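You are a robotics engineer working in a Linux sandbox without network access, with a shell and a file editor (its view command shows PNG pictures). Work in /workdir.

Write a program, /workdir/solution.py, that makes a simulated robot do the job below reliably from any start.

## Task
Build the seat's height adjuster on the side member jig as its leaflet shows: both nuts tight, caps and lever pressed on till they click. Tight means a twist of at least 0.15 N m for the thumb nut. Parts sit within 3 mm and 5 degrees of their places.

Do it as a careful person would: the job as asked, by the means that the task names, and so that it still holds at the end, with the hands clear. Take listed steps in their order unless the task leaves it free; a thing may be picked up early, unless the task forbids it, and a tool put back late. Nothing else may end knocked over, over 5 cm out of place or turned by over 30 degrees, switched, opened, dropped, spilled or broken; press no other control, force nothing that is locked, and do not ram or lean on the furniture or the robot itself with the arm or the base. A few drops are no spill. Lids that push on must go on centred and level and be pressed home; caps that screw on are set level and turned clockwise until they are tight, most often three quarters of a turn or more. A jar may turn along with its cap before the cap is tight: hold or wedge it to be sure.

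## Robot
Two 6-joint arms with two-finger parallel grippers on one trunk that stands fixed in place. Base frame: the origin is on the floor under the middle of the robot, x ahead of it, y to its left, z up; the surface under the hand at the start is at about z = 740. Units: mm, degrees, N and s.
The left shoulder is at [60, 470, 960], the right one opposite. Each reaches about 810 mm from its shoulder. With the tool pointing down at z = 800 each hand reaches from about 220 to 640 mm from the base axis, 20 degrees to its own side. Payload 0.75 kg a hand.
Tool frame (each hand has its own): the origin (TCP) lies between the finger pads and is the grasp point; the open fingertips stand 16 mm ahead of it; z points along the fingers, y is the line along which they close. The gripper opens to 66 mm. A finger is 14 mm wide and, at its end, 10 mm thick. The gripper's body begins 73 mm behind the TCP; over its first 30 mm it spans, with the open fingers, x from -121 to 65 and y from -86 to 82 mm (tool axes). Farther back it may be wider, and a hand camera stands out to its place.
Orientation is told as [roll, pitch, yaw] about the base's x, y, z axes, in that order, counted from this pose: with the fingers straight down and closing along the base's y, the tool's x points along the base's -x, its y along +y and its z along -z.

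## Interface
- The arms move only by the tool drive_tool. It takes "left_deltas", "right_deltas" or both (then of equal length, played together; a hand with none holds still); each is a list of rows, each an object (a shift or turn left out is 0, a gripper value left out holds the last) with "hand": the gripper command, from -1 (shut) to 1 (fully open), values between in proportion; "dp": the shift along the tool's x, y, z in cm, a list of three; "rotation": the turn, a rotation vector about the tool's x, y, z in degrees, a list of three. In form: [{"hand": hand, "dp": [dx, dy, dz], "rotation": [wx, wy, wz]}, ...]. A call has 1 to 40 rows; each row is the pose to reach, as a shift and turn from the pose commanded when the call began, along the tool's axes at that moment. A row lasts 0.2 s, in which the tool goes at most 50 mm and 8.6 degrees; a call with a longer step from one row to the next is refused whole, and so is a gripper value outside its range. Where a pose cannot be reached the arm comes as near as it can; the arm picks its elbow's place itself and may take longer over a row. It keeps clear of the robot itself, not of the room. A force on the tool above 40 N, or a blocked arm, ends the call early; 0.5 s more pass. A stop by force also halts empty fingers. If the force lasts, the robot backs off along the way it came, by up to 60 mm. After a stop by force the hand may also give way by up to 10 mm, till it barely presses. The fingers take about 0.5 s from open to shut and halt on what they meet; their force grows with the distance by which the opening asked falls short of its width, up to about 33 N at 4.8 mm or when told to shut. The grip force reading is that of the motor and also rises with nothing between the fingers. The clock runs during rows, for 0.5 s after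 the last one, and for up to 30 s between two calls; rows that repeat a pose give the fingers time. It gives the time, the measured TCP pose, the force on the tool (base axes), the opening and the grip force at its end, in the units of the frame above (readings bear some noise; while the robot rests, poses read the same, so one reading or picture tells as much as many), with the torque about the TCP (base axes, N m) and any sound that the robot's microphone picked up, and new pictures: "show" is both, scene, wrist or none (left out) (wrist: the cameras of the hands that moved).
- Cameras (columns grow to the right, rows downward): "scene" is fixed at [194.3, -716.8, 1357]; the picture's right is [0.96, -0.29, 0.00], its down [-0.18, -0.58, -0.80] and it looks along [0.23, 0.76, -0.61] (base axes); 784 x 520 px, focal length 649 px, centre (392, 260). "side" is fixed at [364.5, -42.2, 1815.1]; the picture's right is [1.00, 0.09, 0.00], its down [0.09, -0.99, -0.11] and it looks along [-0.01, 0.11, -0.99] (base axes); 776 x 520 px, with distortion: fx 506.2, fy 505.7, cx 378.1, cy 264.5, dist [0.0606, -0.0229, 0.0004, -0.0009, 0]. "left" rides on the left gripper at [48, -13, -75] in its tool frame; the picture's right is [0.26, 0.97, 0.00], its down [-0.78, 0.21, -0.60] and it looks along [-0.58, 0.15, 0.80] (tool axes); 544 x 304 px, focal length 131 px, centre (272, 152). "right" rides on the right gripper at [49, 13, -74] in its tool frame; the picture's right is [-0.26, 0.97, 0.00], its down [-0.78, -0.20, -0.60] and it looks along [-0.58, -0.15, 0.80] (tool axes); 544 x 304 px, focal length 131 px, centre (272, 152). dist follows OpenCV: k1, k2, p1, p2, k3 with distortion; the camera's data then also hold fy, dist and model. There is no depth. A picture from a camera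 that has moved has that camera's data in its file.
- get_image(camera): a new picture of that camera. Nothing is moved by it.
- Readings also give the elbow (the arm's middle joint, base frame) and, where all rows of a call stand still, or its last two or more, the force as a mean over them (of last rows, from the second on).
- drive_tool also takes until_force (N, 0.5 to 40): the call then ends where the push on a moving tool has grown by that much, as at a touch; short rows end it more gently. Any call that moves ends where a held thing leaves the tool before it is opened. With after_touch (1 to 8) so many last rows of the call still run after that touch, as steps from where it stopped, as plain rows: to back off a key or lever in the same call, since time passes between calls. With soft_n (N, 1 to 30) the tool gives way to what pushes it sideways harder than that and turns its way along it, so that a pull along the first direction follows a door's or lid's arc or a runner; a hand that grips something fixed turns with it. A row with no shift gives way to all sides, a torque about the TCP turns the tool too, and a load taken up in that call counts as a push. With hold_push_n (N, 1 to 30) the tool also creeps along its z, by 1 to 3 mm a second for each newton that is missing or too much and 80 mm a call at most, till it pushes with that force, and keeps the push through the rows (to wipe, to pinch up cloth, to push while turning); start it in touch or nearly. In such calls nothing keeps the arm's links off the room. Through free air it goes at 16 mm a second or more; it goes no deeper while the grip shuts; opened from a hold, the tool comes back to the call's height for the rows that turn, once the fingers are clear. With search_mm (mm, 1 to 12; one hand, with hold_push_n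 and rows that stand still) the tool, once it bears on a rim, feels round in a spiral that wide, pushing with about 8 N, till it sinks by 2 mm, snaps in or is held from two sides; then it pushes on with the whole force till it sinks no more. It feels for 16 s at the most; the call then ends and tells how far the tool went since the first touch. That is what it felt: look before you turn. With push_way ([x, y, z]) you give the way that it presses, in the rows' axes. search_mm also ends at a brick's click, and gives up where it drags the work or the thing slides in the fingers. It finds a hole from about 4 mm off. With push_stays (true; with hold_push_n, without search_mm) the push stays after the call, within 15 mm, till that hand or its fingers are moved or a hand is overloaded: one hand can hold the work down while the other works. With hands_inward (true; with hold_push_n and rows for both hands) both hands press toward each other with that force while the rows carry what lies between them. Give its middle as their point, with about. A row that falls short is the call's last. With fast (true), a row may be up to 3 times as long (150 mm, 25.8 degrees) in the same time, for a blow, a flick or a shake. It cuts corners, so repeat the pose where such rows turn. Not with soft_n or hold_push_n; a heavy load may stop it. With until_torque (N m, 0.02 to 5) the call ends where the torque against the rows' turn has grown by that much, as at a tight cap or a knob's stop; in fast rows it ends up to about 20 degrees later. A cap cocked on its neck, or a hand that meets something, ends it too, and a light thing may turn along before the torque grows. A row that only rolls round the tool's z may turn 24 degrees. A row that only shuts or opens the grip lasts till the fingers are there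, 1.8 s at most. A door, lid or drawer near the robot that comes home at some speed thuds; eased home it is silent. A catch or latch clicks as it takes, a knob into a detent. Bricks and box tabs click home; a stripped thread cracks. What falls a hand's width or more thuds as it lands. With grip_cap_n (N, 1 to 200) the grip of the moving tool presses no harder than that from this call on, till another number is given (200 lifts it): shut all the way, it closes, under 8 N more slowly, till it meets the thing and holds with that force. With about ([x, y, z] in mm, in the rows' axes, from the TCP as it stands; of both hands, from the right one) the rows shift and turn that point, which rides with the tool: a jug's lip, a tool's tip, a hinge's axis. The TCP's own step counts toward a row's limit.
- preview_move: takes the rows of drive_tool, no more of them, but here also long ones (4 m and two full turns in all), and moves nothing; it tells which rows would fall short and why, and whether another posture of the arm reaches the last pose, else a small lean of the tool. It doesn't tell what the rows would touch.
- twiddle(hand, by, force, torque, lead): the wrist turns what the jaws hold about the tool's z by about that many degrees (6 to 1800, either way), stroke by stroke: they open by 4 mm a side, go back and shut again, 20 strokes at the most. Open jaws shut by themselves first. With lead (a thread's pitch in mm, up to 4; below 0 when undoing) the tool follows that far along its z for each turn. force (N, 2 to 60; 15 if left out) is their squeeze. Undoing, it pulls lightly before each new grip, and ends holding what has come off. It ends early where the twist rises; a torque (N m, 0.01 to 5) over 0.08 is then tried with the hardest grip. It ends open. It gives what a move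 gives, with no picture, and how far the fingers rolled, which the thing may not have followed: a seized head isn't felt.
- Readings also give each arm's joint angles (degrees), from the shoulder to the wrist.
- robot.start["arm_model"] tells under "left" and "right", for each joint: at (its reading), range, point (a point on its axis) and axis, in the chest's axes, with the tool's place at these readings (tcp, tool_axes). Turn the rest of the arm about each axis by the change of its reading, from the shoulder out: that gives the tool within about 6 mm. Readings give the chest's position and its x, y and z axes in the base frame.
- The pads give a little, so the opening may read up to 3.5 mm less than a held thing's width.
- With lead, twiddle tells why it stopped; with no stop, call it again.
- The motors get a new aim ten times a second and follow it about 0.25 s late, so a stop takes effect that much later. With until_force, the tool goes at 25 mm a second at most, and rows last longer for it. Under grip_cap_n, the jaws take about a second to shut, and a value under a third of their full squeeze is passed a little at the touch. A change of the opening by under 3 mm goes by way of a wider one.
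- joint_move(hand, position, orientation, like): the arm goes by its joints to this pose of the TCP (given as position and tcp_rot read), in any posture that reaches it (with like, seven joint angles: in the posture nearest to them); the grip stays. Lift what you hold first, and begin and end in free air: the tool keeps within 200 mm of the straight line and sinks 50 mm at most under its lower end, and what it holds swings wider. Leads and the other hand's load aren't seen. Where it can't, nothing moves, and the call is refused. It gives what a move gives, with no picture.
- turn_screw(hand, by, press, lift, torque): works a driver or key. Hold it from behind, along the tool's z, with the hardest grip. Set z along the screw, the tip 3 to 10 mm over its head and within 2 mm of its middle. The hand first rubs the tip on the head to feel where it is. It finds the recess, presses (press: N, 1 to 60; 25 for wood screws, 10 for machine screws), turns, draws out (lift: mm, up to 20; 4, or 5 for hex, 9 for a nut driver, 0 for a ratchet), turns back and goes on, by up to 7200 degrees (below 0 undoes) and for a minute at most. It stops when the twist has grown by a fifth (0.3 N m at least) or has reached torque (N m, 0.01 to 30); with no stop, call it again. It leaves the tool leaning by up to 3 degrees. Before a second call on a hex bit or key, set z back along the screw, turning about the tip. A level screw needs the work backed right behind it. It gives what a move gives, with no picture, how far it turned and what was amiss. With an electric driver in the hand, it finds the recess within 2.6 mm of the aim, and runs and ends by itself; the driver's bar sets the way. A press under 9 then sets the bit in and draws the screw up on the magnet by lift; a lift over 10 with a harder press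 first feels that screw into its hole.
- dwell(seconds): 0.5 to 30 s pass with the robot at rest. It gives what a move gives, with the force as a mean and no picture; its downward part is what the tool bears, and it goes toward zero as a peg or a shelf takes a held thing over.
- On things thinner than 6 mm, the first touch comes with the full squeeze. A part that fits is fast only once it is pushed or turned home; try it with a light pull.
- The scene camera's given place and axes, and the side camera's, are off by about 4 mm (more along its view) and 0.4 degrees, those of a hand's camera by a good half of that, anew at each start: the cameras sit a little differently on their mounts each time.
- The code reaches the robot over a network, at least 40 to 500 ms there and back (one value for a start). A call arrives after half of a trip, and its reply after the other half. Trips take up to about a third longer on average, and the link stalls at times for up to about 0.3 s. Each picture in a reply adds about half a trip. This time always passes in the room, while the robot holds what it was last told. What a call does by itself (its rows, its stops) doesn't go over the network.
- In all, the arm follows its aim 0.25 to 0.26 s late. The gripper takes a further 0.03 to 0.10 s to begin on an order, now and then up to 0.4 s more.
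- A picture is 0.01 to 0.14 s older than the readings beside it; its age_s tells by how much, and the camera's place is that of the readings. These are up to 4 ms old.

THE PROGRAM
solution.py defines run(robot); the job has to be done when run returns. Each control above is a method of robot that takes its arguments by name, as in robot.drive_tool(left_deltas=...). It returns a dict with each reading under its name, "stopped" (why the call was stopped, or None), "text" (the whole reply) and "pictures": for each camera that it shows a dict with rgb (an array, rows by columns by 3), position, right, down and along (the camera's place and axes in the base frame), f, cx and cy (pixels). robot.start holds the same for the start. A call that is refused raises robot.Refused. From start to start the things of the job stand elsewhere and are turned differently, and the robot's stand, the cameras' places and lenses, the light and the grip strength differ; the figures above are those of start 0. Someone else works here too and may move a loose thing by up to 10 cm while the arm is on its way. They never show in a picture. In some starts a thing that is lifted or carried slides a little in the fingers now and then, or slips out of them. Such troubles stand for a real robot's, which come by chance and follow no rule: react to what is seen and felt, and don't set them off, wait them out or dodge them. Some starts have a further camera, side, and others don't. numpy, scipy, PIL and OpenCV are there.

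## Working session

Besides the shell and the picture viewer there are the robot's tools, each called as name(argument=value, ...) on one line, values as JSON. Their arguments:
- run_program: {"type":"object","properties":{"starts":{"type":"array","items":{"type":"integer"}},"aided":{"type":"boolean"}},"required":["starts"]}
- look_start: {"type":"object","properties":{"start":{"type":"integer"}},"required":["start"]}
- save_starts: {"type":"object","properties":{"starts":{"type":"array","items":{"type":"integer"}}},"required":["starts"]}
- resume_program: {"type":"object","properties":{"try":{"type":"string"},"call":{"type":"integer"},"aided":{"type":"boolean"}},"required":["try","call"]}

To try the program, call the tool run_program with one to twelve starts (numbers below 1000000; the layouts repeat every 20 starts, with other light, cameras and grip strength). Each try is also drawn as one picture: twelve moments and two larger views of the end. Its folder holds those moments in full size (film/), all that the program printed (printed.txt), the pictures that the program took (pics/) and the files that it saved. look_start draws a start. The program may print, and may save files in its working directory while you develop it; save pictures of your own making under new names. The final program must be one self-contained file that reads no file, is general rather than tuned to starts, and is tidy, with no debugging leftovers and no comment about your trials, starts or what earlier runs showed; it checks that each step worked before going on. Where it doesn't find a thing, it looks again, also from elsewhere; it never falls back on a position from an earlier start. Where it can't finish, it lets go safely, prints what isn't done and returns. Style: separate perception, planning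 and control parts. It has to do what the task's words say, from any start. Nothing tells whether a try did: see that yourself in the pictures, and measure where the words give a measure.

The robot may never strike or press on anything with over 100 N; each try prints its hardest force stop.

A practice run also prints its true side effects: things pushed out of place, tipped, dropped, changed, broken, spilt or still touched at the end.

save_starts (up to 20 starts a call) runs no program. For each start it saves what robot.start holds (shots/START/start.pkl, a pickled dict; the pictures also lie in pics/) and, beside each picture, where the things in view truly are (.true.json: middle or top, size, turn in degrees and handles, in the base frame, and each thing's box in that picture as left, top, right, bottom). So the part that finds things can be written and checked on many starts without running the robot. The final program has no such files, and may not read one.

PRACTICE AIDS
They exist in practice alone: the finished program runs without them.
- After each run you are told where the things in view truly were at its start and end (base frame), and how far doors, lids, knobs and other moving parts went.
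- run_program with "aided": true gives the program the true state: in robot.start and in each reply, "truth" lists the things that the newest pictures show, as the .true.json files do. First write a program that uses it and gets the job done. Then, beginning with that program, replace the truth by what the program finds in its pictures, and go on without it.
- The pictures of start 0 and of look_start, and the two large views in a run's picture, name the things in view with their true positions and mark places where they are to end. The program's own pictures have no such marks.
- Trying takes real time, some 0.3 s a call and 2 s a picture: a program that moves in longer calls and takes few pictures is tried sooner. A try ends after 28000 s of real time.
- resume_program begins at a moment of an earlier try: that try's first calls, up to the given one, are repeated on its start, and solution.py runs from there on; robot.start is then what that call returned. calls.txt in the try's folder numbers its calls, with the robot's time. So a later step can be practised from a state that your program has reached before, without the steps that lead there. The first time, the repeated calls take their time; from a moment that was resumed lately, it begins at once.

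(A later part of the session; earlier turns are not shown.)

```bash
cd /workdir; cat src/s2_vision.py; grep -n "KINDS" *.py src/*.py | grep -v "^core.py\|^solution.py" | cut -c1-160
```

```text
# ======================================================================================
# Perception: pictures, and fitting shapes to them
# ======================================================================================

@dataclass
class Fit:
    """A shape's pose in a camera's frame, and what the picture's edges say of it."""
    pose: np.ndarray
    seen: int = 0
    agreement: float = 0.0
    information: np.ndarray = field(default_factory=lambda: np.zeros((6, 6)))
    pull: np.ndarray = field(default_factory=lambda: np.zeros(6))


class Colours:
    """A map of colours, relative to the table's."""

    def __init__(self, colours):
        self.shade, self.red, self.blue = np.moveaxis(colours, 2, 0)
        self.table = np.hypot(self.red, self.blue) < 0.09


class View:
    """A hand camera's picture, with the joints that were read beside it."""
    EDGE_NOISE = 0.6

    def __init__(self, picture, side, joints, gap):
        self.rgb, self.side, self.joints, self.gap = picture["rgb"], side, joints, gap
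        self.focal = picture["f"]
        self.centre = np.array([picture["cx"], picture["cy"]]) - 0.5
        red, green, blue = np.moveaxis(self.rgb.astype(np.float32), 2, 0)
        self.channels = np.dstack([0.3 * red + 0.59 * green + 0.11 * blue,
                                   0.7 * (red - green), 0.5 * (blue - green)])
        self.covered = np.zeros(self.rgb.shape[:2], np.uint8)
        self.camera = None

    @cached_property
    def colours(self):
        """Logarithms relative to the green table's: shade, and tints toward red and blue."""
        red, green, blue = np.moveaxis(np.log(self.rgb.astype(np.float32) + 4), 2, 0)
        colours = np.dstack([green, red - green, blue - green])
        samples = colours[::3, ::3][(self.covered[::3, ::3] == 0) & (green[::3, ::3] > 4)]
        greenness = -samples[:, 1] - samples[:, 2]
        table = (greenness > 0.18) & (greenness < 0.5) & (samples[:, 1] < 0.08)
        return colours - np.median(samples[table] if table.any() else samples, axis=0)

    def silhouettes(self, colour):
        """This view with only the patches of one colour, without their glints."""
        mask = colour(Colours(self.colours)).astype(np.float32)
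        view = copy(self)
        view.channels = np.dstack([40 * cv2.GaussianBlur(mask, (0, 0), 0.8)] * 3)
        return view

    def pixels(self, points):
        return self.focal * points[..., :2] / np.maximum(points[..., 2:], 3) + self.centre

    def cover_fingers(self, mount):
        for hull in Fingers(self.gap).hulls:
            corners = np.round(self.pixels(carry(inverse(mount), hull))).astype(np.int32)
            cv2.fillConvexPoly(self.covered, cv2.convexHull(corners), 1)
        self.covered = cv2.dilate(self.covered, np.ones((5, 5)))

    def shows(self, points):
        """Which points of the camera's frame lie in the picture and beside the fingers."""
        size = np.array(self.covered.shape[::-1])
        places = np.round(self.pixels(points)).astype(int)
        inside = (points[..., 2] > 10) & ((places > 2) & (places < size - 3)).all(-1)
        places = places.clip(0, size - 1)
        return inside & (self.covered[places[..., 1], places[..., 0]] == 0)

    def nearest_edges(self, places, normals, reach):
        """The way along each normal to the likeliest edge, and whether there is one."""
        steps = np.arange(-reach - 1, reach + 1.01, 0.5)
        profile = 0
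        for aside in (-1, 0, 1):
            line = (places + aside * normals[:, ::-1] * (-1, 1))[:, None]
            line = (line + normals[:, None] * steps[:, None]).astype(np.float32)
            profile = profile + cv2.remap(self.channels, line[..., 0], line[..., 1],
                                          cv2.INTER_CUBIC, borderMode=cv2.BORDER_REPLICATE) / 3
        slope = np.linalg.norm(profile[:, 2:] - profile[:, :-2], axis=2)
        before, here, after, steps = slope[:, :-2], slope[:, 1:-1], slope[:, 2:], steps[2:-2]
        score = np.minimum(here, 40) ** 0.7 * np.exp(-0.5 * (steps / (0.6 * reach)) ** 2)
        score *= (here >= after) & (here > before) & (here > 4)
        best = (np.arange(len(places)), score.argmax(1))
        bend = np.minimum(before[best] - 2 * here[best] + after[best], -1e-6)
        return steps[best[1]] + 0.25 * (before[best] - after[best]) / bend, score[best] > 0

    def visible(self, shape, at, others=()):
        if isinstance(shape, Fingers):
            return np.ones(len(shape.points), bool)
        keep = self.shows(points := carry(at, shape.points))
        for other, other_at in [(shape, at), *others]:
            back = inverse(other_at)
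            keep[keep] = ~other.hides(carry(back, points[keep]), back[:3, 3])
        return keep

    def fit(self, shape, expected, covariance, reaches=(4, 3, 2, 1.5), others=(), first=None):
        """Moves a shape from its expected pose onto the edges; others may hide it."""
        at, prior = expected if first is None else first, np.linalg.inv(covariance)
        for reach in reaches:
            keep = self.visible(shape, at, others)
            if keep.sum() < 8:
                return Fit(expected)
            points = shape.points[keep]
            places = self.pixels(carry(at, points))
            ways = unit(self.pixels(carry(at, points + 0.1 * shape.directions[keep])) - places)
            normals = ways[:, ::-1] * (1, -1)
            distances, found = self.nearest_edges(places, normals, reach)
            goals = (places * normals).sum(1) + distances
            for softness in (0.6, 0.35, 0.25, 0.25):
                seen = carry(at, points)
                flat = seen[:, :2] / seen[:, 2:]
                misses = goals - ((self.focal * flat + self.centre) * normals).sum(1)
                slopes = np.c_[normals, -(flat * normals).sum(1)] * self.focal / seen[:, 2:]
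                slopes = slopes @ at[:3, :3]
                slopes = np.c_[slopes, np.cross(points, slopes)]
                weights = found / (self.EDGE_NOISE * (1 + (misses / (softness * reach)) ** 2)) ** 2
                information = slopes.T @ (slopes * weights[:, None])
                pull = slopes.T @ (weights * misses)
                step = np.linalg.solve(information + prior,
                                       pull - prior @ twist_between(expected, at))
                at = twisted(at, step)
        agreement = (found & (abs(misses) < 0.7)).mean()
        return Fit(at, len(points), agreement, information, pull - information @ step)


class Calibration:
    """How the arms and their cameras truly stand, and where the jig is, from all views so far.

    For each arm: six joint offsets, the sag of shoulder and elbow, and the twist of the camera
    on its mount. For the jig: x, y, z and yaw.
    """
    ARM_SPREAD = np.r_[np.full(6, 2 * DEG), 0.5 * DEG, 0.5 * DEG, [2.0] * 3, [0.25 * DEG] * 3]
    JIG_SPREAD = np.array([200, 200, 0.3, 10 * DEG])
    UNMODELLED = spread(0.25, 0.07)

    def __init__(self, start, kinematics):
        self.kinematics = kinematics
        self.usual = np.r_[np.zeros(28), 390, 0, TABLE_Z, 0]
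        self.prior = np.diag(np.r_[self.ARM_SPREAD, self.ARM_SPREAD, self.JIG_SPREAD] ** -2.0)
        self.values, self.covariance = self.usual.copy(), np.linalg.inv(self.prior)
        self.sightings, self.mounts = [], {}
        for side in SIDES:
            picture = start["pictures"][side]
            axes = np.transpose([picture[name] for name in ("right", "down", "along")])
            axes = Rotation.from_matrix(read_pose(start, side)[:3, :3].T @ axes).as_matrix()
            self.mounts[side] = pose(CAMERA_PLACE[side], axes)

    @staticmethod
    def span(side):
        first = 14 * SIDES.index(side)
        return slice(first, first + 14)

    @property
    def jig(self):
        return level_pose(*self.values[-4:])

    def mount(self, side):
        return twisted(self.mounts[side], self.values[self.span(side)][8:])

    def true_joints(self, side, joints):
        values = self.values[self.span(side)]
        true = joints + values[:6]
        true[..., 1:3] += values[6:8] * self.kinematics[side].leverage(joints)
        return true

    def tool(self, side, joints):
        """Where the tool truly is at these readings."""
        return self.kinematics[side].tool(self.true_joints(side, joints))

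    def readings(self, side, tool):
        """The joint readings at which the tool truly has this pose."""
        wanted = joints = self.kinematics[side].joints(tool)
        for _ in range(2):
            joints = joints + wanted - self.true_joints(side, joints)
        return joints

    def predict(self, side, joints=None):
        """The jig's pose in the camera (without joints: the tool's), and its slopes."""
        mount, slopes = self.mount(side), np.zeros((6, len(self.values)))
        arm, at = slopes[:, self.span(side)], inverse(mount)
        if joints is not None:
            kinematics, jig = self.kinematics[side], self.jig
            tool, twists = kinematics.frames(self.true_joints(side, joints))
            at = inverse(tool @ mount) @ jig
            arm[:, :6] = -adjoint(inverse(jig)) @ twists
            arm[:, 6:8] = arm[:, 1:3] * kinematics.leverage(joints)
            slopes[:3, -4:-1], slopes[5, -1] = jig[:3, :3].T, 1
        arm[:, 8:] = -adjoint(inverse(at))
        return at, slopes

    def wobble(self, side, at):
        """What the model misses in one view, as a covariance of the twist of a thing seen."""
        into = adjoint(inverse(self.mount(side) @ at))
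        return into @ self.UNMODELLED @ into.T

    def expect(self, side, joints=None):
        at, slopes = self.predict(side, joints)
        return at, slopes @ self.covariance @ slopes.T + self.wobble(side, at)

    def add(self, side, joints, fit):
        blur = np.eye(6) + fit.information @ self.wobble(side, fit.pose)
        self.sightings.append((side, joints, fit.pose, np.linalg.solve(blur, fit.information),
                               np.linalg.solve(blur, fit.pull)))
        for _ in range(3 if len(self.sightings) < 16 else 1):
            information, pull = self.prior.copy(), self.prior @ (self.usual - self.values)
            for side, joints, seen, weight, own_pull in self.sightings:
                at, slopes = self.predict(side, joints)
                miss = twist_between(at, seen)
                trust = 1 / (1 + miss @ weight @ miss / 40) if len(self.sightings) > 16 else 1
                information += trust * slopes.T @ weight @ slopes
                pull += trust * slopes.T @ (weight @ miss + own_pull)
            self.covariance = np.linalg.inv(information)
            self.values = self.values + self.covariance @ pull
dev.py:26:    LOG[view.index].setdefault('parts',[]).append((KINDS.index(part.kind),inverse(view.camera)@at))
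dev.py:31:    C=job.rig.calibration;S=job.scene;pp=lambda L:[(KINDS.index(p.kind),p.pose,p.weight,p.doubt) for p in L]
dev.py:44:    S.loose,S.mounted=[[Part(KINDS[k],*r) for k,*r in st[n]] for n in('loose','mounted')]
e1.py:75:        for kind in (kind for kind in KINDS + TOPPLED if kind.name == name):
e1.py:97:        for kind in KINDS:
e1.py:103:        for kind in KINDS:
t10.py:5:KN={k.name:k for k in KINDS}
t18.py:5:        its=[(KINDS[k].shape,at) for k,at in v.e.get('parts',[])][-1:]
t22.py:8:            k,at=v.e['parts'][-1];kind=KINDS[k];held=C.mount(v.side)@at
t23.py:14:        kk,at=e['parts'][-1];kind=KINDS[kk];M=C.mount(v.side);k+=1
t27.py:8:            if KINDS[k] is RATCHET:
t33.py:6:    if i<410 or not v.e.get('parts') or KINDS[v.e['parts'][-1][0]] is not NUT or v.gap<30: continue
t34.py:6:    if i<430 or not v.e.get('parts') or KINDS[v.e['parts'][-1][0]] is not NUT or v.gap<30: continue
t35.py:7:    if i<410 or not v.e.get('parts') or KINDS[v.e['parts'][-1][0]] is not NUT or v.gap<30: continue
t36.py:8:        if not v.e.get('parts') or KINDS[v.e['parts'][-1][0]] is not NUT or v.gap<60: continue
t9.py:7:        for k in KINDS:
src/s1_shapes.py:247:KINDS = (BUSH, CAP, NUT, HUB_CAP, FRONT_LINK, TOOTHED_LINK, RATCHET, LEVER)
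src/s3_find.py:249:        for kind in KINDS:
```

```bash
cd /workdir; cat src/s3_find.py
```

```text
# ======================================================================================
# Perception: finding things by colour
# ======================================================================================

class Plan(Colours):
    """A picture's colours as seen from straight above, true to scale at one height."""

    def __init__(self, view, height, area, cell):
        x0, x1, y0, y1 = area
        self.cell = cell
        x, y = np.meshgrid(np.arange(x0, x1, cell), np.arange(y0, y1, cell))
        self.places = np.dstack([x, y])
        points = np.dstack([x, y, 0 * x + height])
        rays = points - view.camera[:3, 3]
        self.slant = np.linalg.norm(rays[..., :2], axis=2) / -rays[..., 2]
        points = carry(inverse(view.camera), points)
        self.valid = view.shows(points)
        pixels = view.pixels(points).astype(np.float32)
        super().__init__(cv2.remap(view.colours, pixels[..., 0], pixels[..., 1], cv2.INTER_LINEAR))

    def stamp(self, outlines, yaw, radius):
        """A square mask with the turned outlines filled in."""
        half = int(radius / self.cell)
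        mask = np.zeros((2 * half + 1, 2 * half + 1), np.float32)
        for outline in outlines:
            cells = outline @ turn((0, 0, yaw))[:2, :2].T / self.cell + half
            cv2.fillPoly(mask, [np.round(cells * 16).astype(np.int32)], 1.0, shift=4)
        return mask

    def grown(self, mask, margin):
        size = 2 * round(margin / self.cell) + 1
        return cv2.dilate(mask, cv2.getStructuringElement(cv2.MORPH_ELLIPSE, (size, size)))

    def vote(self, evidence, stamp):
        """For each place of the stamp, the share of it that agrees less the share that does not."""
        signed = np.where(self.valid, 2 * evidence.astype(np.float32) - 1, 0).astype(np.float32)
        return cv2.filter2D(signed, -1, stamp / abs(stamp).sum(), borderType=cv2.BORDER_CONSTANT)


def jig_guesses(view):
    """Likely poses of the jig: a grey plate on the green table, with a dark rail."""
    plan = Plan(view, TABLE_Z + BASE_TOP, (220, 580, -420, 420), 3.0)
    guesses = []
    for yaw in np.arange(-9, 10, 3) * DEG:
        plate = plan.stamp([box(-88, 88, -148, 148)], yaw, 210)
        border = plan.stamp([box(-104, 104, -168, 168)], yaw, 210) - plate
        rail = plan.stamp([box(-78, -54, -140, 140)], yaw, 210)
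        score = (plan.vote(~plan.table, plate) + plan.vote(plan.table, border)
                 + 0.5 * plan.vote(plan.shade < -0.45, rail))
        best = np.unravel_index(score.argmax(), score.shape)
        guesses.append((score[best], level_pose(*plan.places[best], TABLE_Z, yaw)))
    return [guess for _, guess in sorted(guesses, key=lambda pair: -pair[0])]


def first_jig_fit(view, expected, covariance):
    """The best fit of the jig where the camera's place is only roughly known."""
    best = Fit(expected)
    for guess in jig_guesses(view)[:4]:
        for height in (0, -12, 12):
            first = inverse(view.camera) @ raised(guess, height)
            fit = view.fit(JIG, first, covariance, (12, 10, 8, 5, 3, 2, 1.5))
            if fit.agreement * fit.seen > best.agreement * best.seen:
                best = fit
            if best.agreement > 0.88 and best.seen > 350:
                return best
    return best


def part_guesses(view, kind, foot):
    """Poses at which a patch of a part's colour has its outline, each with a score up to 1."""
    shape, (x, y, _) = kind.shape, view.camera[:3, 3]
    area = (max(215, x - 330), min(720, x + 330), y - 330, y + 330)
    plan = Plan(view, foot + kind.bulk, area, 3.0 if kind.period else 2.0)
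    evidence, outlines = kind.colour(plan), [each - shape.middle for each in shape.outlines]
    yaws, scores = np.arange(0, kind.period or 0.1, 10 * DEG), []
    for yaw in yaws:
        body = plan.stamp(outlines, yaw, shape.radius + 14)
        border = plan.grown(body, 10) - plan.grown(body, 3)
        scores.append(plan.vote(evidence, body / body.sum() - border / border.sum()))
    around = plan.stamp([disc(0, 0, 36)], 0, 38) - plan.stamp([disc(0, 0, 22)], 0, 38)
    bare = plan.vote(plan.table, around)
    plausible = bare > -0.45 if foot == TABLE_Z else bare < 0.2 * (foot != TABLE_Z + kind.stored)
    score, guesses = np.max(scores, axis=0) * (plausible & (plan.slant < 1.8)), []
    while score.max() > 0.45 and len(guesses) < kind.count + 2:
        best = np.unravel_index(score.argmax(), score.shape)
        yaw = yaws[np.argmax([each[best] for each in scores])]
        at = level_pose(*plan.places[best], foot, yaw) @ level_pose(*-shape.middle, 0)
        guesses.append((score[best], at))
        score[np.linalg.norm(plan.places - plan.places[best], axis=2) < 20] = 0
    return guesses


@dataclass(eq=False)
class Part:
    """A part as last seen: its pose, the weight of the evidence, and the pose's covariance."""
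    kind: Kind
    pose: np.ndarray
    weight: float = 1.0
    doubt: np.ndarray = field(default_factory=lambda: np.zeros((6, 6)))
    agreement: float = 0.0      # of its edges with the last view of it

    @property
    def middle(self):
        return carry(self.pose, np.r_[self.kind.shape.middle, 0])

    def loosen(self, shift, angle):
        """Allows for its having moved by so many mm and degrees."""
        turning = np.ones(3) * angle * (1, 1, 1 if self.kind.period else 0.001)
        self.doubt = self.doubt + spread(shift, turning)

    def turn_by(self, step):
        """Moves it by a pose that is given in its own frame."""
        into = adjoint(inverse(step))
        self.pose, self.doubt = self.pose @ step, into @ self.doubt @ into.T

    def overlaps(self, other):
        return np.linalg.norm(self.middle - other.middle) < 18 or any(
            b.kind.shape.height_at(carry(inverse(b.pose) @ a.pose, a.kind.shape.points)).mean() > 1
            for a, b in ((self, other), (other, self)))

    def fit(self, view, others, reaches=(4, 3, 2, 1.5)):
        """What a view makes of it: the edges' agreement, the share in sight, pose and doubt.

        Its apparent size tells little of its distance, so that is allowed to err.
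        """
        shape, into = self.kind.shape, inverse(view.camera)
        at, others = into @ self.pose, [(other, into @ place) for other, place in others]
        sight = np.r_[at[:3, 3] @ at[:3, :3], 0, 0, 0] * (0.003 + 0.12 / shape.radius)
        total = self.doubt + np.outer(sight, sight)
        fit = view.fit(shape, at, total, reaches, others)
        share = self.doubt @ np.linalg.inv(total)
        gained = total - np.linalg.inv(np.linalg.inv(total) + fit.information)
        return (fit.agreement, fit.seen / shape.showing,
                twisted(self.pose, share @ twist_between(at, fit.pose)),
                self.doubt - share @ gained @ share.T)


def detect(view, kind, foot, others):
    """The parts of a kind that stand at one height."""
    found, eye = [], view.camera[:3, 3]
    for score, guess in part_guesses(view, kind, foot):
        part = Part(kind, guess)
        part.loosen((4, 4, 0.6), (0.1, 0.1, 5))
        agreement, in_sight, part.pose, _ = part.fit(view, others)
        part.weight = score * agreement ** 2 * min(1, 250 / np.linalg.norm(part.middle - eye))
        if part.weight > 0.2 and in_sight > 0.35:
            found.append(part)
    return found


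class Scene:
    """What lies where: the loose parts, the mounted ones, and where bare table was seen."""
    AREA, CELL = (180, 800, -720, 600), 2.0

    def __init__(self, calibration):
        self.calibration = calibration
        self.loose, self.mounted = [], []
        x0, x1, y0, y1 = self.AREA
        self.places = np.dstack(np.meshgrid(np.arange(x0, x1, self.CELL),
                                            np.arange(y0, y1, self.CELL)))
        self.table = np.zeros(self.places.shape[:2], bool)
        self.pad = self.table.copy()

    def things(self, without=None):
        return [(JIG, self.calibration.jig)] + [
            (part.kind.shape, part.pose) for part in self.loose + self.mounted if part is not without]

    def loose_of(self, kind):
        return [part for part in self.loose if part.kind.name == kind.name]

    def local(self, at):
        """The map's cells in the frame of a level pose."""
        return (self.places - at[:2, 3]) @ at[:2, :2]

    def track(self, part, view, reaches=(4, 3, 2, 1.5)):
        """Refines a part's pose; tells whether the view shows it there."""
        part.loosen(0.3, 0.1)
        part.agreement, in_sight, at, doubt = part.fit(view, self.things(part), reaches)
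        if part.agreement > 0.45 and in_sight > 0.12:
            part.pose, part.doubt = at, doubt
            return True
        return False

    def best_fit(self, kind, guesses, view, shift, angle, favour=0.0):
        """The part that fits a view best near one of these poses; the first may be favoured."""
        parts = [Part(kind, guess) for guess in guesses]
        for part in parts:
            part.loosen(shift, angle)
            agreement, in_sight, part.pose, part.doubt = part.fit(view, self.things())
            part.agreement = agreement * (in_sight > 0.12)
        return max(parts, key=lambda part: part.agreement + favour * (part is parts[0]))

    def best_posture(self, kind, at, view):
        """The part that fits a view best about a pose; a nut may have toppled."""
        doubt = (3, 3, 0.4), (0.1, 0.1, 10)
        if kind.name != NUT.name:
            return self.best_fit(kind, [at], view, *doubt)
        parts = [self.best_fit(each, [at], view, *doubt) for each in (NUT, UPTURNED_NUT)]
        silhouettes = view.silhouettes(NUT.colour)
        for spin in NUT.spins[::2]:
            parts.append(part := self.best_fit(LYING_NUT, [at @ spin], silhouettes, *doubt))
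            part.loosen((0.5, 0.5, 0.3), (0.1, 0.1, 1))
            agreement, _, part.pose, part.doubt = part.fit(view, self.things(), (2, 1.5))
            part.agreement = (part.agreement + agreement) / 2
        note('   postures', parts[0].agreement, parts[1].agreement, max(part.agreement for part in parts[2:]))
        return max(parts, key=lambda part: part.agreement + 0.03 * (part.kind is NUT))

    def refit(self, part, view):
        """Takes a loose part's pose afresh from a view; gives the part, or None if it isn't there."""
        self.loose.remove(part)
        part.loosen((2, 2, 0.3), (0.1, 0.1, 2))
        there = self.track(part, view)
        if part.kind.name == NUT.name and (part.agreement < 0.88 or part.kind.righted):
            if (best := self.best_posture(NUT, part.pose, view)).agreement > 0.72:
                part, there = best, True
        if not there:
            return None
        self.loose.append(part)
        return part

    def jig_as_seen(self, view, *held):
        """The jig's pose for the arm in the posture of this view."""
        into = inverse(view.camera)
        others = self.things()[1:] + [(part.kind.shape, part.pose) for part in held]
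        expected, covariance = self.calibration.expect(view.side, view.joints)
        fit = view.fit(JIG, expected, 4 * covariance,
                       others=[(shape, into @ at) for shape, at in others])
        note('   jig', fit.seen, fit.agreement, (view.camera @ fit.pose - self.calibration.jig)[:3, 3])
        return view.camera @ fit.pose if fit.agreement > 0.6 else self.calibration.jig

    def is_gone(self, part, view):
        ray = part.middle - view.camera[:3, 3]
        if np.linalg.norm(ray) > 340 or np.hypot(*ray[:2]) > -1.2 * ray[2]:
            return False
        trial = Part(part.kind, part.pose)
        trial.loosen((2.5, 2.5, 0.6), (0.1, 0.1, 2))
        agreement, in_sight, _, _ = trial.fit(view, self.things(part))
        return in_sight > 0.5 and agreement < 0.45

    def update(self, view):
        """Takes in all that a view shows of the table."""
        plan = Plan(view, TABLE_Z, self.AREA, self.CELL)
        table = (plan.valid & plan.table & (plan.slant < 2.2)).astype(np.uint8)
        self.table |= cv2.morphologyEx(table, cv2.MORPH_OPEN, np.ones((3, 3))) > 0
        self.loose = [part for part in self.loose if not self.is_gone(part, view)]
        jig = [(JIG, self.calibration.jig)]
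        for kind in KINDS:
            for height in {0, kind.stored}:
                for part in detect(view, kind, TABLE_Z + height, jig):
                    if not JIG.height_at(carry(inverse(self.calibration.jig), part.middle)):
                        self.admit(part)

    def comb(self, kind, view):
        """Looks harder for a part that was lost: it may have toppled, or lie on the jig."""
        for foot in TABLE_Z + np.array([0, BASE_TOP, MEMBER_TOP]):
            for _, guess in part_guesses(view, kind, foot):
                near = np.linalg.norm(guess[:3, 3] - view.camera[:3, 3]) < 260
                if near and abs(self.level_under(Part(kind, guess)) - foot) < 3:
                    part = self.best_posture(kind, guess, view)
                    part.weight = 0.5 * part.agreement
                    if part.agreement > 0.75:
                        self.admit(part)

    def level_under(self, part):
        """How high the known things stand under a part."""
        points = (carry(part.pose, part.kind.shape.points) * 2 + part.middle) / 3
        tops = [np.where(own > 0, own + at[2, 3], TABLE_Z) for shape, at in self.things()
                for own in [shape.height_at(carry(inverse(at), points))]]
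        return np.percentile(np.max(tops, axis=0), 70)

    def admit(self, new):
        """Keeps the best supported parts that can lie side by side."""
        rivals = [part for part in self.loose if part.overlaps(new)]
        if any(part.weight >= new.weight for part in rivals):
            return
        self.loose = [part for part in self.loose if part not in rivals] + [new]
        alike = self.loose_of(new.kind)
        mounted = sum(part.kind.name == new.kind.name for part in self.mounted)
        if len(alike) + mounted > new.kind.count:
            self.loose.remove(min(alike, key=lambda part: part.weight))

    def vacate(self, part):
        """Notes what a part leaves behind when it is lifted: bare table, or its pad."""
        self.loose.remove(part)
        self.table, self.pad = self.ground([part])

    def ground(self, parts):
        """The cells of the table and of the links' pad, with those under these parts."""
        table, pad = self.table.copy(), self.pad.copy()
        for part in parts:
            local, height = self.local(part.pose), part.pose[2, 3] - TABLE_Z
            if height < 5:
                under = (part.kind.shape.height_at(local) > 0).astype(np.uint8)
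                table |= cv2.dilate(under, np.ones((7, 7))) > 0
            elif part.kind.stored and height < part.kind.stored + 5:
                pad |= (abs(local) < (105, 68)).all(2)
        return table, pad
```

```bash
cd /workdir; cat src/s4_plan.py
```

```text
# ======================================================================================
# Planning
# ======================================================================================

LONGEST_SPAN = 601.5
TRAVEL_Z = 832.0


def hand_pose(x, y, z, yaw=0.0, tilt=0.0):
    """The tool pointing down, turned by yaw, with its fingers tilted away from its camera."""
    return pose((x, y, z), turn((0, 0, yaw)) @ turn((0, -tilt, 0)) @ TOOL_DOWN)


def within_reach(kinematics, tool, span=LONGEST_SPAN):
    """The pose, drawn toward the shoulder at its height as far as needed."""
    wrist = kinematics.wrist(tool)
    excess = np.hypot(*wrist[:2]) - np.sqrt(span ** 2 - wrist[2] ** 2)
    return pose(np.r_[-max(0, excess) * unit(wrist[:2]), 0]) @ tool


def sweep(kinematics, start, goal, pace):
    """Joints from one posture to another; the wrist goes straight and a load stays level."""
    first, last = kinematics.tool(start), kinematics.tool(goal)
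    change = last[:3, :3] @ first[:3, :3].T
    rough = (goal - start) @ (1, 0, 0, 0, 0, -1)
    spin = rough + wrapped(np.arctan2(change[1, 0] - change[0, 1], change[0, 0] + change[1, 1]) - rough)
    rest = twist_between(level_pose(0, 0, 0, spin) @ first, last)[3:]
    turning = max(abs(goal - start)[3:].max(), abs(spin) + np.linalg.norm(rest))
    effort = max(np.linalg.norm(last[:3, 3] - first[:3, 3]) / pace, turning / (6 * DEG))
    count = int(1.5 + 1.2 * effort)
    path = []
    for time in np.arange(1, count) / count:
        share = time - 0.5 * np.sin(2 * np.pi * time) / (2 * np.pi)
        axes = turn((0, 0, share * spin)) @ first[:3, :3] @ turn(share * rest)
        wrist = (1 - share) * kinematics.wrist(first) + share * kinematics.wrist(last)
        path.append(kinematics.joints(
            pose(kinematics.shoulder + wrist + kinematics.hand * axes[:, 2], axes)))
    return path + [goal]


def strain(calibration, side, tools):
    """How awkward poses are for an arm; infinite where it can't take them."""
    joints = np.moveaxis(calibration.readings(side, tools), -1, 0) / DEG
    _, shoulder, elbow, forearm, pitch, roll = joints
    possible = ((shoulder < 79.5) & (elbow > 19) & (elbow < 145) & (abs(forearm) < 70)
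                & (pitch > 28) & (pitch < 118) & (abs(roll) < 155))
    span = calibration.kinematics[side].longest_span * np.cos(elbow * DEG / 2)
    cost = ((np.maximum(span - 535, 0) / 28) ** 2 + (np.maximum(span - 585, 0) / 5) ** 2
            + (forearm / 60) ** 2 + (roll / 200) ** 2)
    return np.where(possible, cost, np.inf)


def hand_points(gap):
    """Points on the fingers at an opening, and on the gripper's body, in the tool's frame."""
    sections = ((FINGERTIP_Z, -2, 8, 3), (13, -5, 9, 7), (6, -7, 11, 10), (-5, -10, 13, 13),
                (-20, -15, 16, 18), (-38, -22, 28, 42))
    fingers = [(x, sign * (gap / 2 + y), z) for z, back, front, thickness in sections
               for x in np.linspace(back, front, 3) for y in (0, thickness / 2, thickness)
               for sign in (1, -1)]
    body = [(x, y, -71) for x in (-27, 25) for y in np.linspace(-86, 86, 7)]
    body += [(x, y, -73) for x in (-121, -95, -60, 45, 65) for y in (-32, 0, 32)]
    return np.array(fingers), np.array(body)


class Terrain:
    """How high things stand above the table, for keeping the hand clear of them.

    What was never seen as table is taken to rise away from the robot as the leaflet does.
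    """
    PAD_TOP, SLOPE, SLIVER = 4.5, 2.0, 10.0
    STAND_EDGE, STAND_TOP = 188.0, 100.0
    HEADROOM, LOWEST_WAY = 13.0, 24.0

    def __init__(self, scene, without=None):
        self.scene = scene
        self.table, pad = scene.ground(scene.loose)
        self.heights = np.where(pad & ~self.table, self.PAD_TOP, 0).astype(np.float32)
        for shape, at in scene.things(without):
            own = shape.height_at(scene.local(at))
            self.heights = np.maximum(self.heights, (own + at[2, 3] - TABLE_Z) * (own > 0))
        known = self.table | (self.heights > 0)
        known = cv2.morphologyEx(known.astype(np.uint8), cv2.MORPH_CLOSE, np.ones((5, 5))) > 0
        columns = np.arange(known.shape[1])
        last_known = np.maximum.accumulate(np.where(known, columns, -1), axis=1)
        depth = (columns - last_known) * (last_known >= 0) * scene.CELL
        self.heights = np.maximum(self.heights, self.SLOPE * depth * (depth > self.SLIVER))
        self.heights[scene.places[..., 0] < self.STAND_EDGE] = self.STAND_TOP
        self.grown = {margin: self.dilated(self.heights, margin) for margin in (2, 6, 16)}

    def dilated(self, heights, margin):
        size = 2 * round(margin / self.scene.CELL) + 1
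        return cv2.dilate(heights.astype(np.float32),
                          cv2.getStructuringElement(cv2.MORPH_ELLIPSE, (size, size)))

    def at(self, grid, points):
        cells = np.round((points[..., :2] - self.scene.places[0, 0]) / self.scene.CELL).astype(int)
        return grid[cells[..., 1].clip(0, grid.shape[0] - 1), cells[..., 0].clip(0, grid.shape[1] - 1)]

    def crowding(self, tools, gap):
        """A cost for coming near things with the hand; infinite where it would touch them."""
        cost = 0.0
        for points, margins in zip(hand_points(gap), ((2, 6), (6, 16))):
            places = points @ np.swapaxes(tools[..., :3, :3], -1, -2) + tools[..., None, :3, 3]
            for margin, price in zip(margins, (np.inf, 1.5)):
                room = places[..., 2] - TABLE_Z - self.at(self.grown[margin], places)
                cost = cost + np.where(room.min(-1) < 0, price, 0)
        return cost

    def route(self, tools, points):
        """Lifts a way until these points of the tool clear everything; gives its corners."""
        places = points @ np.swapaxes(tools[:, :3, :3], 1, 2) + tools[:, None, :3, 3]
        floor = np.clip(self.at(self.grown[16], places) + self.HEADROOM, self.LOWEST_WAY, None)
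        lifts = (TABLE_Z + floor - places[..., 2]).max(1).clip(0, 110)
        gone = np.r_[0, np.linalg.norm(np.diff(places[..., :2], axis=0), axis=2).mean(1).cumsum()]
        heights = (tools[:, 2, 3] + lifts - 0.7 * abs(gone[:, None] - gone)).max(1)
        corners = [0]
        for last in range(2, len(tools)):
            ends, stretch = [corners[-1], last], slice(corners[-1], last)
            excess = np.interp(gone[stretch], gone[ends], heights[ends]) - heights[stretch]
            if excess.min() < -2 or excess.max() > 10:
                corners.append(last - 1)
        return [raised(tools[k], heights[k] - tools[k, 2, 3]) for k in corners + [-1]]

    def resting_places(self, kind):
        """Poses between the arms at which a part can be put down: on the table or on the jig."""
        shape = kind.shape
        grid = np.mgrid[-140:140:4, -140:140:4].reshape(2, -1).T
        footprint = np.c_[grid, 0 * grid[:, 0]][shape.height_at(grid) > 0]
        spots = np.mgrid[250:560:15, -270:271:15].reshape(2, -1).T
        ledges = [(x, y, 0) for x in (-65, 0, 15, 30, 45, 60) for y in range(-105, 125, 15)]
        ledges = carry(self.scene.calibration.jig, ledges)[:, :2]
        edge = self.dilated(~self.table & (self.heights == 0), 30) > 0
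        places = []
        for yaw in np.arange(0, kind.period or 0.1, 15 * DEG):
            at = level_pose(0, 0, 0, yaw) @ level_pose(*-shape.middle, 0)
            under = carry(at, footprint)[:, :2] + spots[:, None]
            free = (self.at(self.grown[16], under) == 0).all(1) & ~self.at(edge, under).any(1)
            places += [level_pose(*spot, TABLE_Z) @ at for spot in spots[free]]
            under = carry(at, footprint)[:, :2] + ledges[:, None]
            borne = (abs(self.at(self.heights, under) - MEMBER_TOP) < 0.5).mean(1)
            free = self.at(self.grown[6], under).max(1) < MEMBER_TOP + 0.5
            places += [level_pose(*spot, TABLE_Z + MEMBER_TOP) @ at
                       for spot in ledges[free & (borne > (0.8 if kind.period else 0.99))]]
        return np.array(places).reshape(-1, 4, 4)


@dataclass
class Leg:
    """One pick and place. The hand's pose is given in the part's frame at either end."""
    cost: float
    side: str = ""
    width: float = 0.0
    picking: np.ndarray = None
    placing: np.ndarray = None
    spin: np.ndarray = None     # how the part is turned on its target
    rest: np.ndarray = None     # where it is put down for another grasp, if it must be
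    origin: np.ndarray = None   # where it lay
    becomes: Kind = None        # for a toppled part: how it will lie
    tip: np.ndarray = field(default_factory=pose)   # and how it is tipped up for that


class Planner:
    """Chooses how to take one part to its seat, by way of a resting place if need be."""
    TILTS = np.array([0, 3, 6, 9, 12, 15, 18, 24, 30, 35, 40, 44, -8, -16, -24]) * DEG
    FARTHEST_BACK = -31 * DEG
    AWKWARD_TILT, AWKWARD_ROLLING = 16 * DEG, 9 * DEG
    PICK_PLAY, PLACE_PLAY = 15.0, 8.0
    REGRASP, MAKESHIFT = 5.0, 10.0

    def __init__(self, scene, part, grips=None, failures=0):
        """After failures the prices are shuffled, so that other grasps get their turn."""
        self.calibration, self.part, self.terrain = scene.calibration, part, Terrain(scene, part)
        kind = part.kind
        tilts = np.r_[self.TILTS, self.FARTHEST_BACK] if kind.righted else self.TILTS
        grasps = [(*grip, tilt, grip in kind.makeshifts)
                  for grip in grips or kind.grips + kind.makeshifts for tilt in tilts]
        x, y, heights, yaws, self.widths, tilts, makeshift = np.transpose(grasps)
        self.hands = np.array([self.hand(*grasp) for grasp in zip(x, y, heights, yaws * DEG, tilts)])
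        self.prices = ((tilts / self.AWKWARD_TILT) ** 2 + (0.1 + 0.4 * makeshift) * heights
                       + 0.04 * np.hypot(x - kind.balance[0], y - kind.balance[1])
                       + np.random.default_rng(failures).random(len(grasps)) * max(0, failures - 1))
        rolling = (tilts / self.AWKWARD_ROLLING) ** 2 * (kind is NUT)
        self.staying_prices = rolling + self.MAKESHIFT * makeshift
        self.seat_prices = np.minimum(rolling, self.REGRASP) + self.MAKESHIFT * makeshift
        self.drop = max(0, 1 - heights.min())
        self.spins = self.ways = kind.spins
        self.way_prices = np.zeros(len(self.spins))
        if kind.period and not kind.righted and part.pose[2, 3] > TABLE_Z + 5:
            rolls = np.array([0, 4, -4, 8, -8, 12, -12])
            self.ways = np.array([pose(axes=turn((roll * DEG, 0, 0))) for roll in rolls])
            self.way_prices = abs(rolls) * 0.5

    @staticmethod
    def hand(x, y, height, yaw, tilt):
        """The hand that pinches at x, y with the lower corner of its fingertips at that height."""
        pinch = 1.0 + 3.0 * max(tilt, 0) / (30 * DEG)
        dip = max((7.8 - pinch) * np.sin(tilt), (-1.8 - pinch) * np.sin(tilt))
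        return hand_pose(x, y, height + dip, yaw, tilt) @ pose((-pinch, 0, -FINGERTIP_Z))

    def costs(self, side, at, ways, rise, play=None):
        """The cost of each grasp, taken each way round, at poses of the part.

        With the fingers' play given, nearness to other things is counted too.
        """
        tools = at[..., None, None, :, :] @ ways[:, None] @ self.hands
        cost = np.maximum(strain(self.calibration, side, tools),
                          strain(self.calibration, side, raised(tools, rise))) + self.prices / 2
        if play is not None:
            for width in set(self.widths):
                chosen = np.isfinite(cost) & (self.widths == width)
                cost[chosen] += self.terrain.crowding(tools[chosen], min(width + play, 66))
        return cost

    def leg(self, start, ways, way_prices, goal, rise, end_prices=0.0):
        legs = []
        for side in SIDES:
            picks = self.costs(side, start, ways, 15, self.PICK_PLAY) + way_prices[:, None]
            places = self.costs(side, goal, self.spins, rise, self.PLACE_PLAY)
            totals = picks.min(0) + places.min(0) + end_prices
            best = totals.argmin()
            hand = self.hands[best]
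            legs.append(Leg(totals[best], side, self.widths[best],
                            ways[picks[:, best].argmin()] @ hand, hand,
                            self.spins[places[:, best].argmin()]))
        return min(legs, key=lambda leg: leg.cost)

    def in_place(self):
        """The best grasp for a part that is to stay where it is."""
        return self.leg(self.part.pose, self.spins, np.zeros(len(self.spins)), self.part.pose, 15,
                        self.staying_prices)

    def first_leg(self, goal, rise):
        """The next leg toward a goal that is entered from `rise` above it."""
        best = self.leg(self.part.pose, self.ways, self.way_prices, goal, rise, self.seat_prices)
        if best.cost > self.REGRASP + 1:
            best = min(best, self.by_resting_place(goal, rise, best.cost), key=lambda leg: leg.cost)
        return best

    def nearest_rest(self, leg, tool):
        """Ends a leg at an easy resting place near a pose of the tool, else at its origin.

        A part that is to lie on its side is laid so that the hand can right it from there.
        """
        kind = leg.becomes or self.part.kind
        rests = self.terrain.resting_places(kind)
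        if self.part.kind.righted:
            rests = rests[rests[:, 2, 3] == TABLE_Z]
        hands = [raised(leg.tip @ leg.placing, self.drop)]
        if kind.righted:
            hands.append(self.hand(*kind.grips[0][:3], np.pi, self.TILTS.max()))
        tools = rests[:, None, None] @ kind.spins[:, None] @ np.array(hands)
        costs = (strain(self.calibration, leg.side, raised(tools, 15)).sum(-1)
                 + np.linalg.norm(tools[..., 0, :3, 3] - tool[:3, 3], axis=-1) / 100
                 + np.linalg.norm(tools[..., 0, :3, :3] - tool[:3, :3], axis=(-2, -1)))
        for index in np.argsort(costs, axis=None)[:3000]:
            rest, spin = np.unravel_index(index, costs.shape)
            if np.isfinite(costs[rest, spin]) and not np.any(self.terrain.crowding(
                    tools[rest, spin], leg.width + self.PLACE_PLAY)):
                leg.rest, leg.spin = rests[rest], kind.spins[spin]
                return
        leg.rest, leg.spin = leg.origin, leg.picking @ inverse(leg.placing)

    def righting(self):
        """The leg that tips a toppled part up by most of a quarter turn.

        The hand leans one way to grip it and the other way to set it down. Where it cannot lean
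        far enough, the part is only laid better.
        """
        kind, legs = self.part.kind, []
        leans = np.arctan2(-self.hands[:, 0, 2], -self.hands[:, 2, 2])
        angles = leans + np.where(self.hands[:, 0, 0] > 0, -self.FARTHEST_BACK, self.TILTS.max())
        enough = angles > 60 * DEG
        for side in SIDES:
            picks = self.costs(side, self.part.pose, self.ways, 15, self.PICK_PLAY)
            picks += np.where(enough, (np.pi / 2 - angles) / (2 * DEG), 25)
            way, best = np.unravel_index(picks.argmin(), picks.shape)
            leg = Leg(picks[way, best], side, self.widths[best], self.ways[way] @ self.hands[best],
                      self.hands[best])
            if enough[best]:
                middle = kind.righted.shape.top / 2 + 7.5 * np.cos(angles[best])
                leg.tip = (pose((0, 0, middle), turn((0, -angles[best], 0)))
                           @ pose((0, 0, -kind.shape.top / 2)))
                leg.becomes = kind.righted
            self.nearest_rest(leg, self.part.pose @ leg.picking)
            legs += [leg] * (leg.rest is not None)
        return min(legs, key=lambda leg: leg.cost, default=Leg(np.inf))

    def by_resting_place(self, goal, rise, limit):
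        rests = self.terrain.resting_places(self.part.kind)
        there, onward = np.full((2, len(rests)), np.inf)
        for side in SIDES:
            picks = self.costs(side, self.part.pose, self.ways, 15, self.PICK_PLAY)
            picks = (picks + self.way_prices[:, None]).min(0)
            places = self.costs(side, goal, self.spins, rise, self.PLACE_PLAY).min(0) + self.seat_prices
            for first in range(0, len(rests), 500):
                batch = slice(first, first + 500)
                between = self.costs(side, rests[batch], self.spins, 15).min(1)
                there[batch] = np.minimum(there[batch], (picks + between).min(1))
                onward[batch] = np.minimum(onward[batch], (places + between).min(1))
        detours = self.REGRASP + np.linalg.norm(rests[:, :3, 3] - self.part.middle, axis=1) / 400
        best, bounds = Leg(np.inf), there + onward + detours
        for index in np.argsort(bounds)[:150]:
            if bounds[index] >= min(limit, best.cost):
                break
            leg = self.leg(self.part.pose, self.ways, self.way_prices,
                           raised(rests[index], self.drop), 15)
            after = self.leg(rests[index], self.spins, np.zeros(len(self.spins)), goal, rise,
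                             self.seat_prices)
            leg.cost, leg.rest = leg.cost + after.cost + detours[index], rests[index]
            best = min(best, leg, key=lambda leg: leg.cost)
        return best
```

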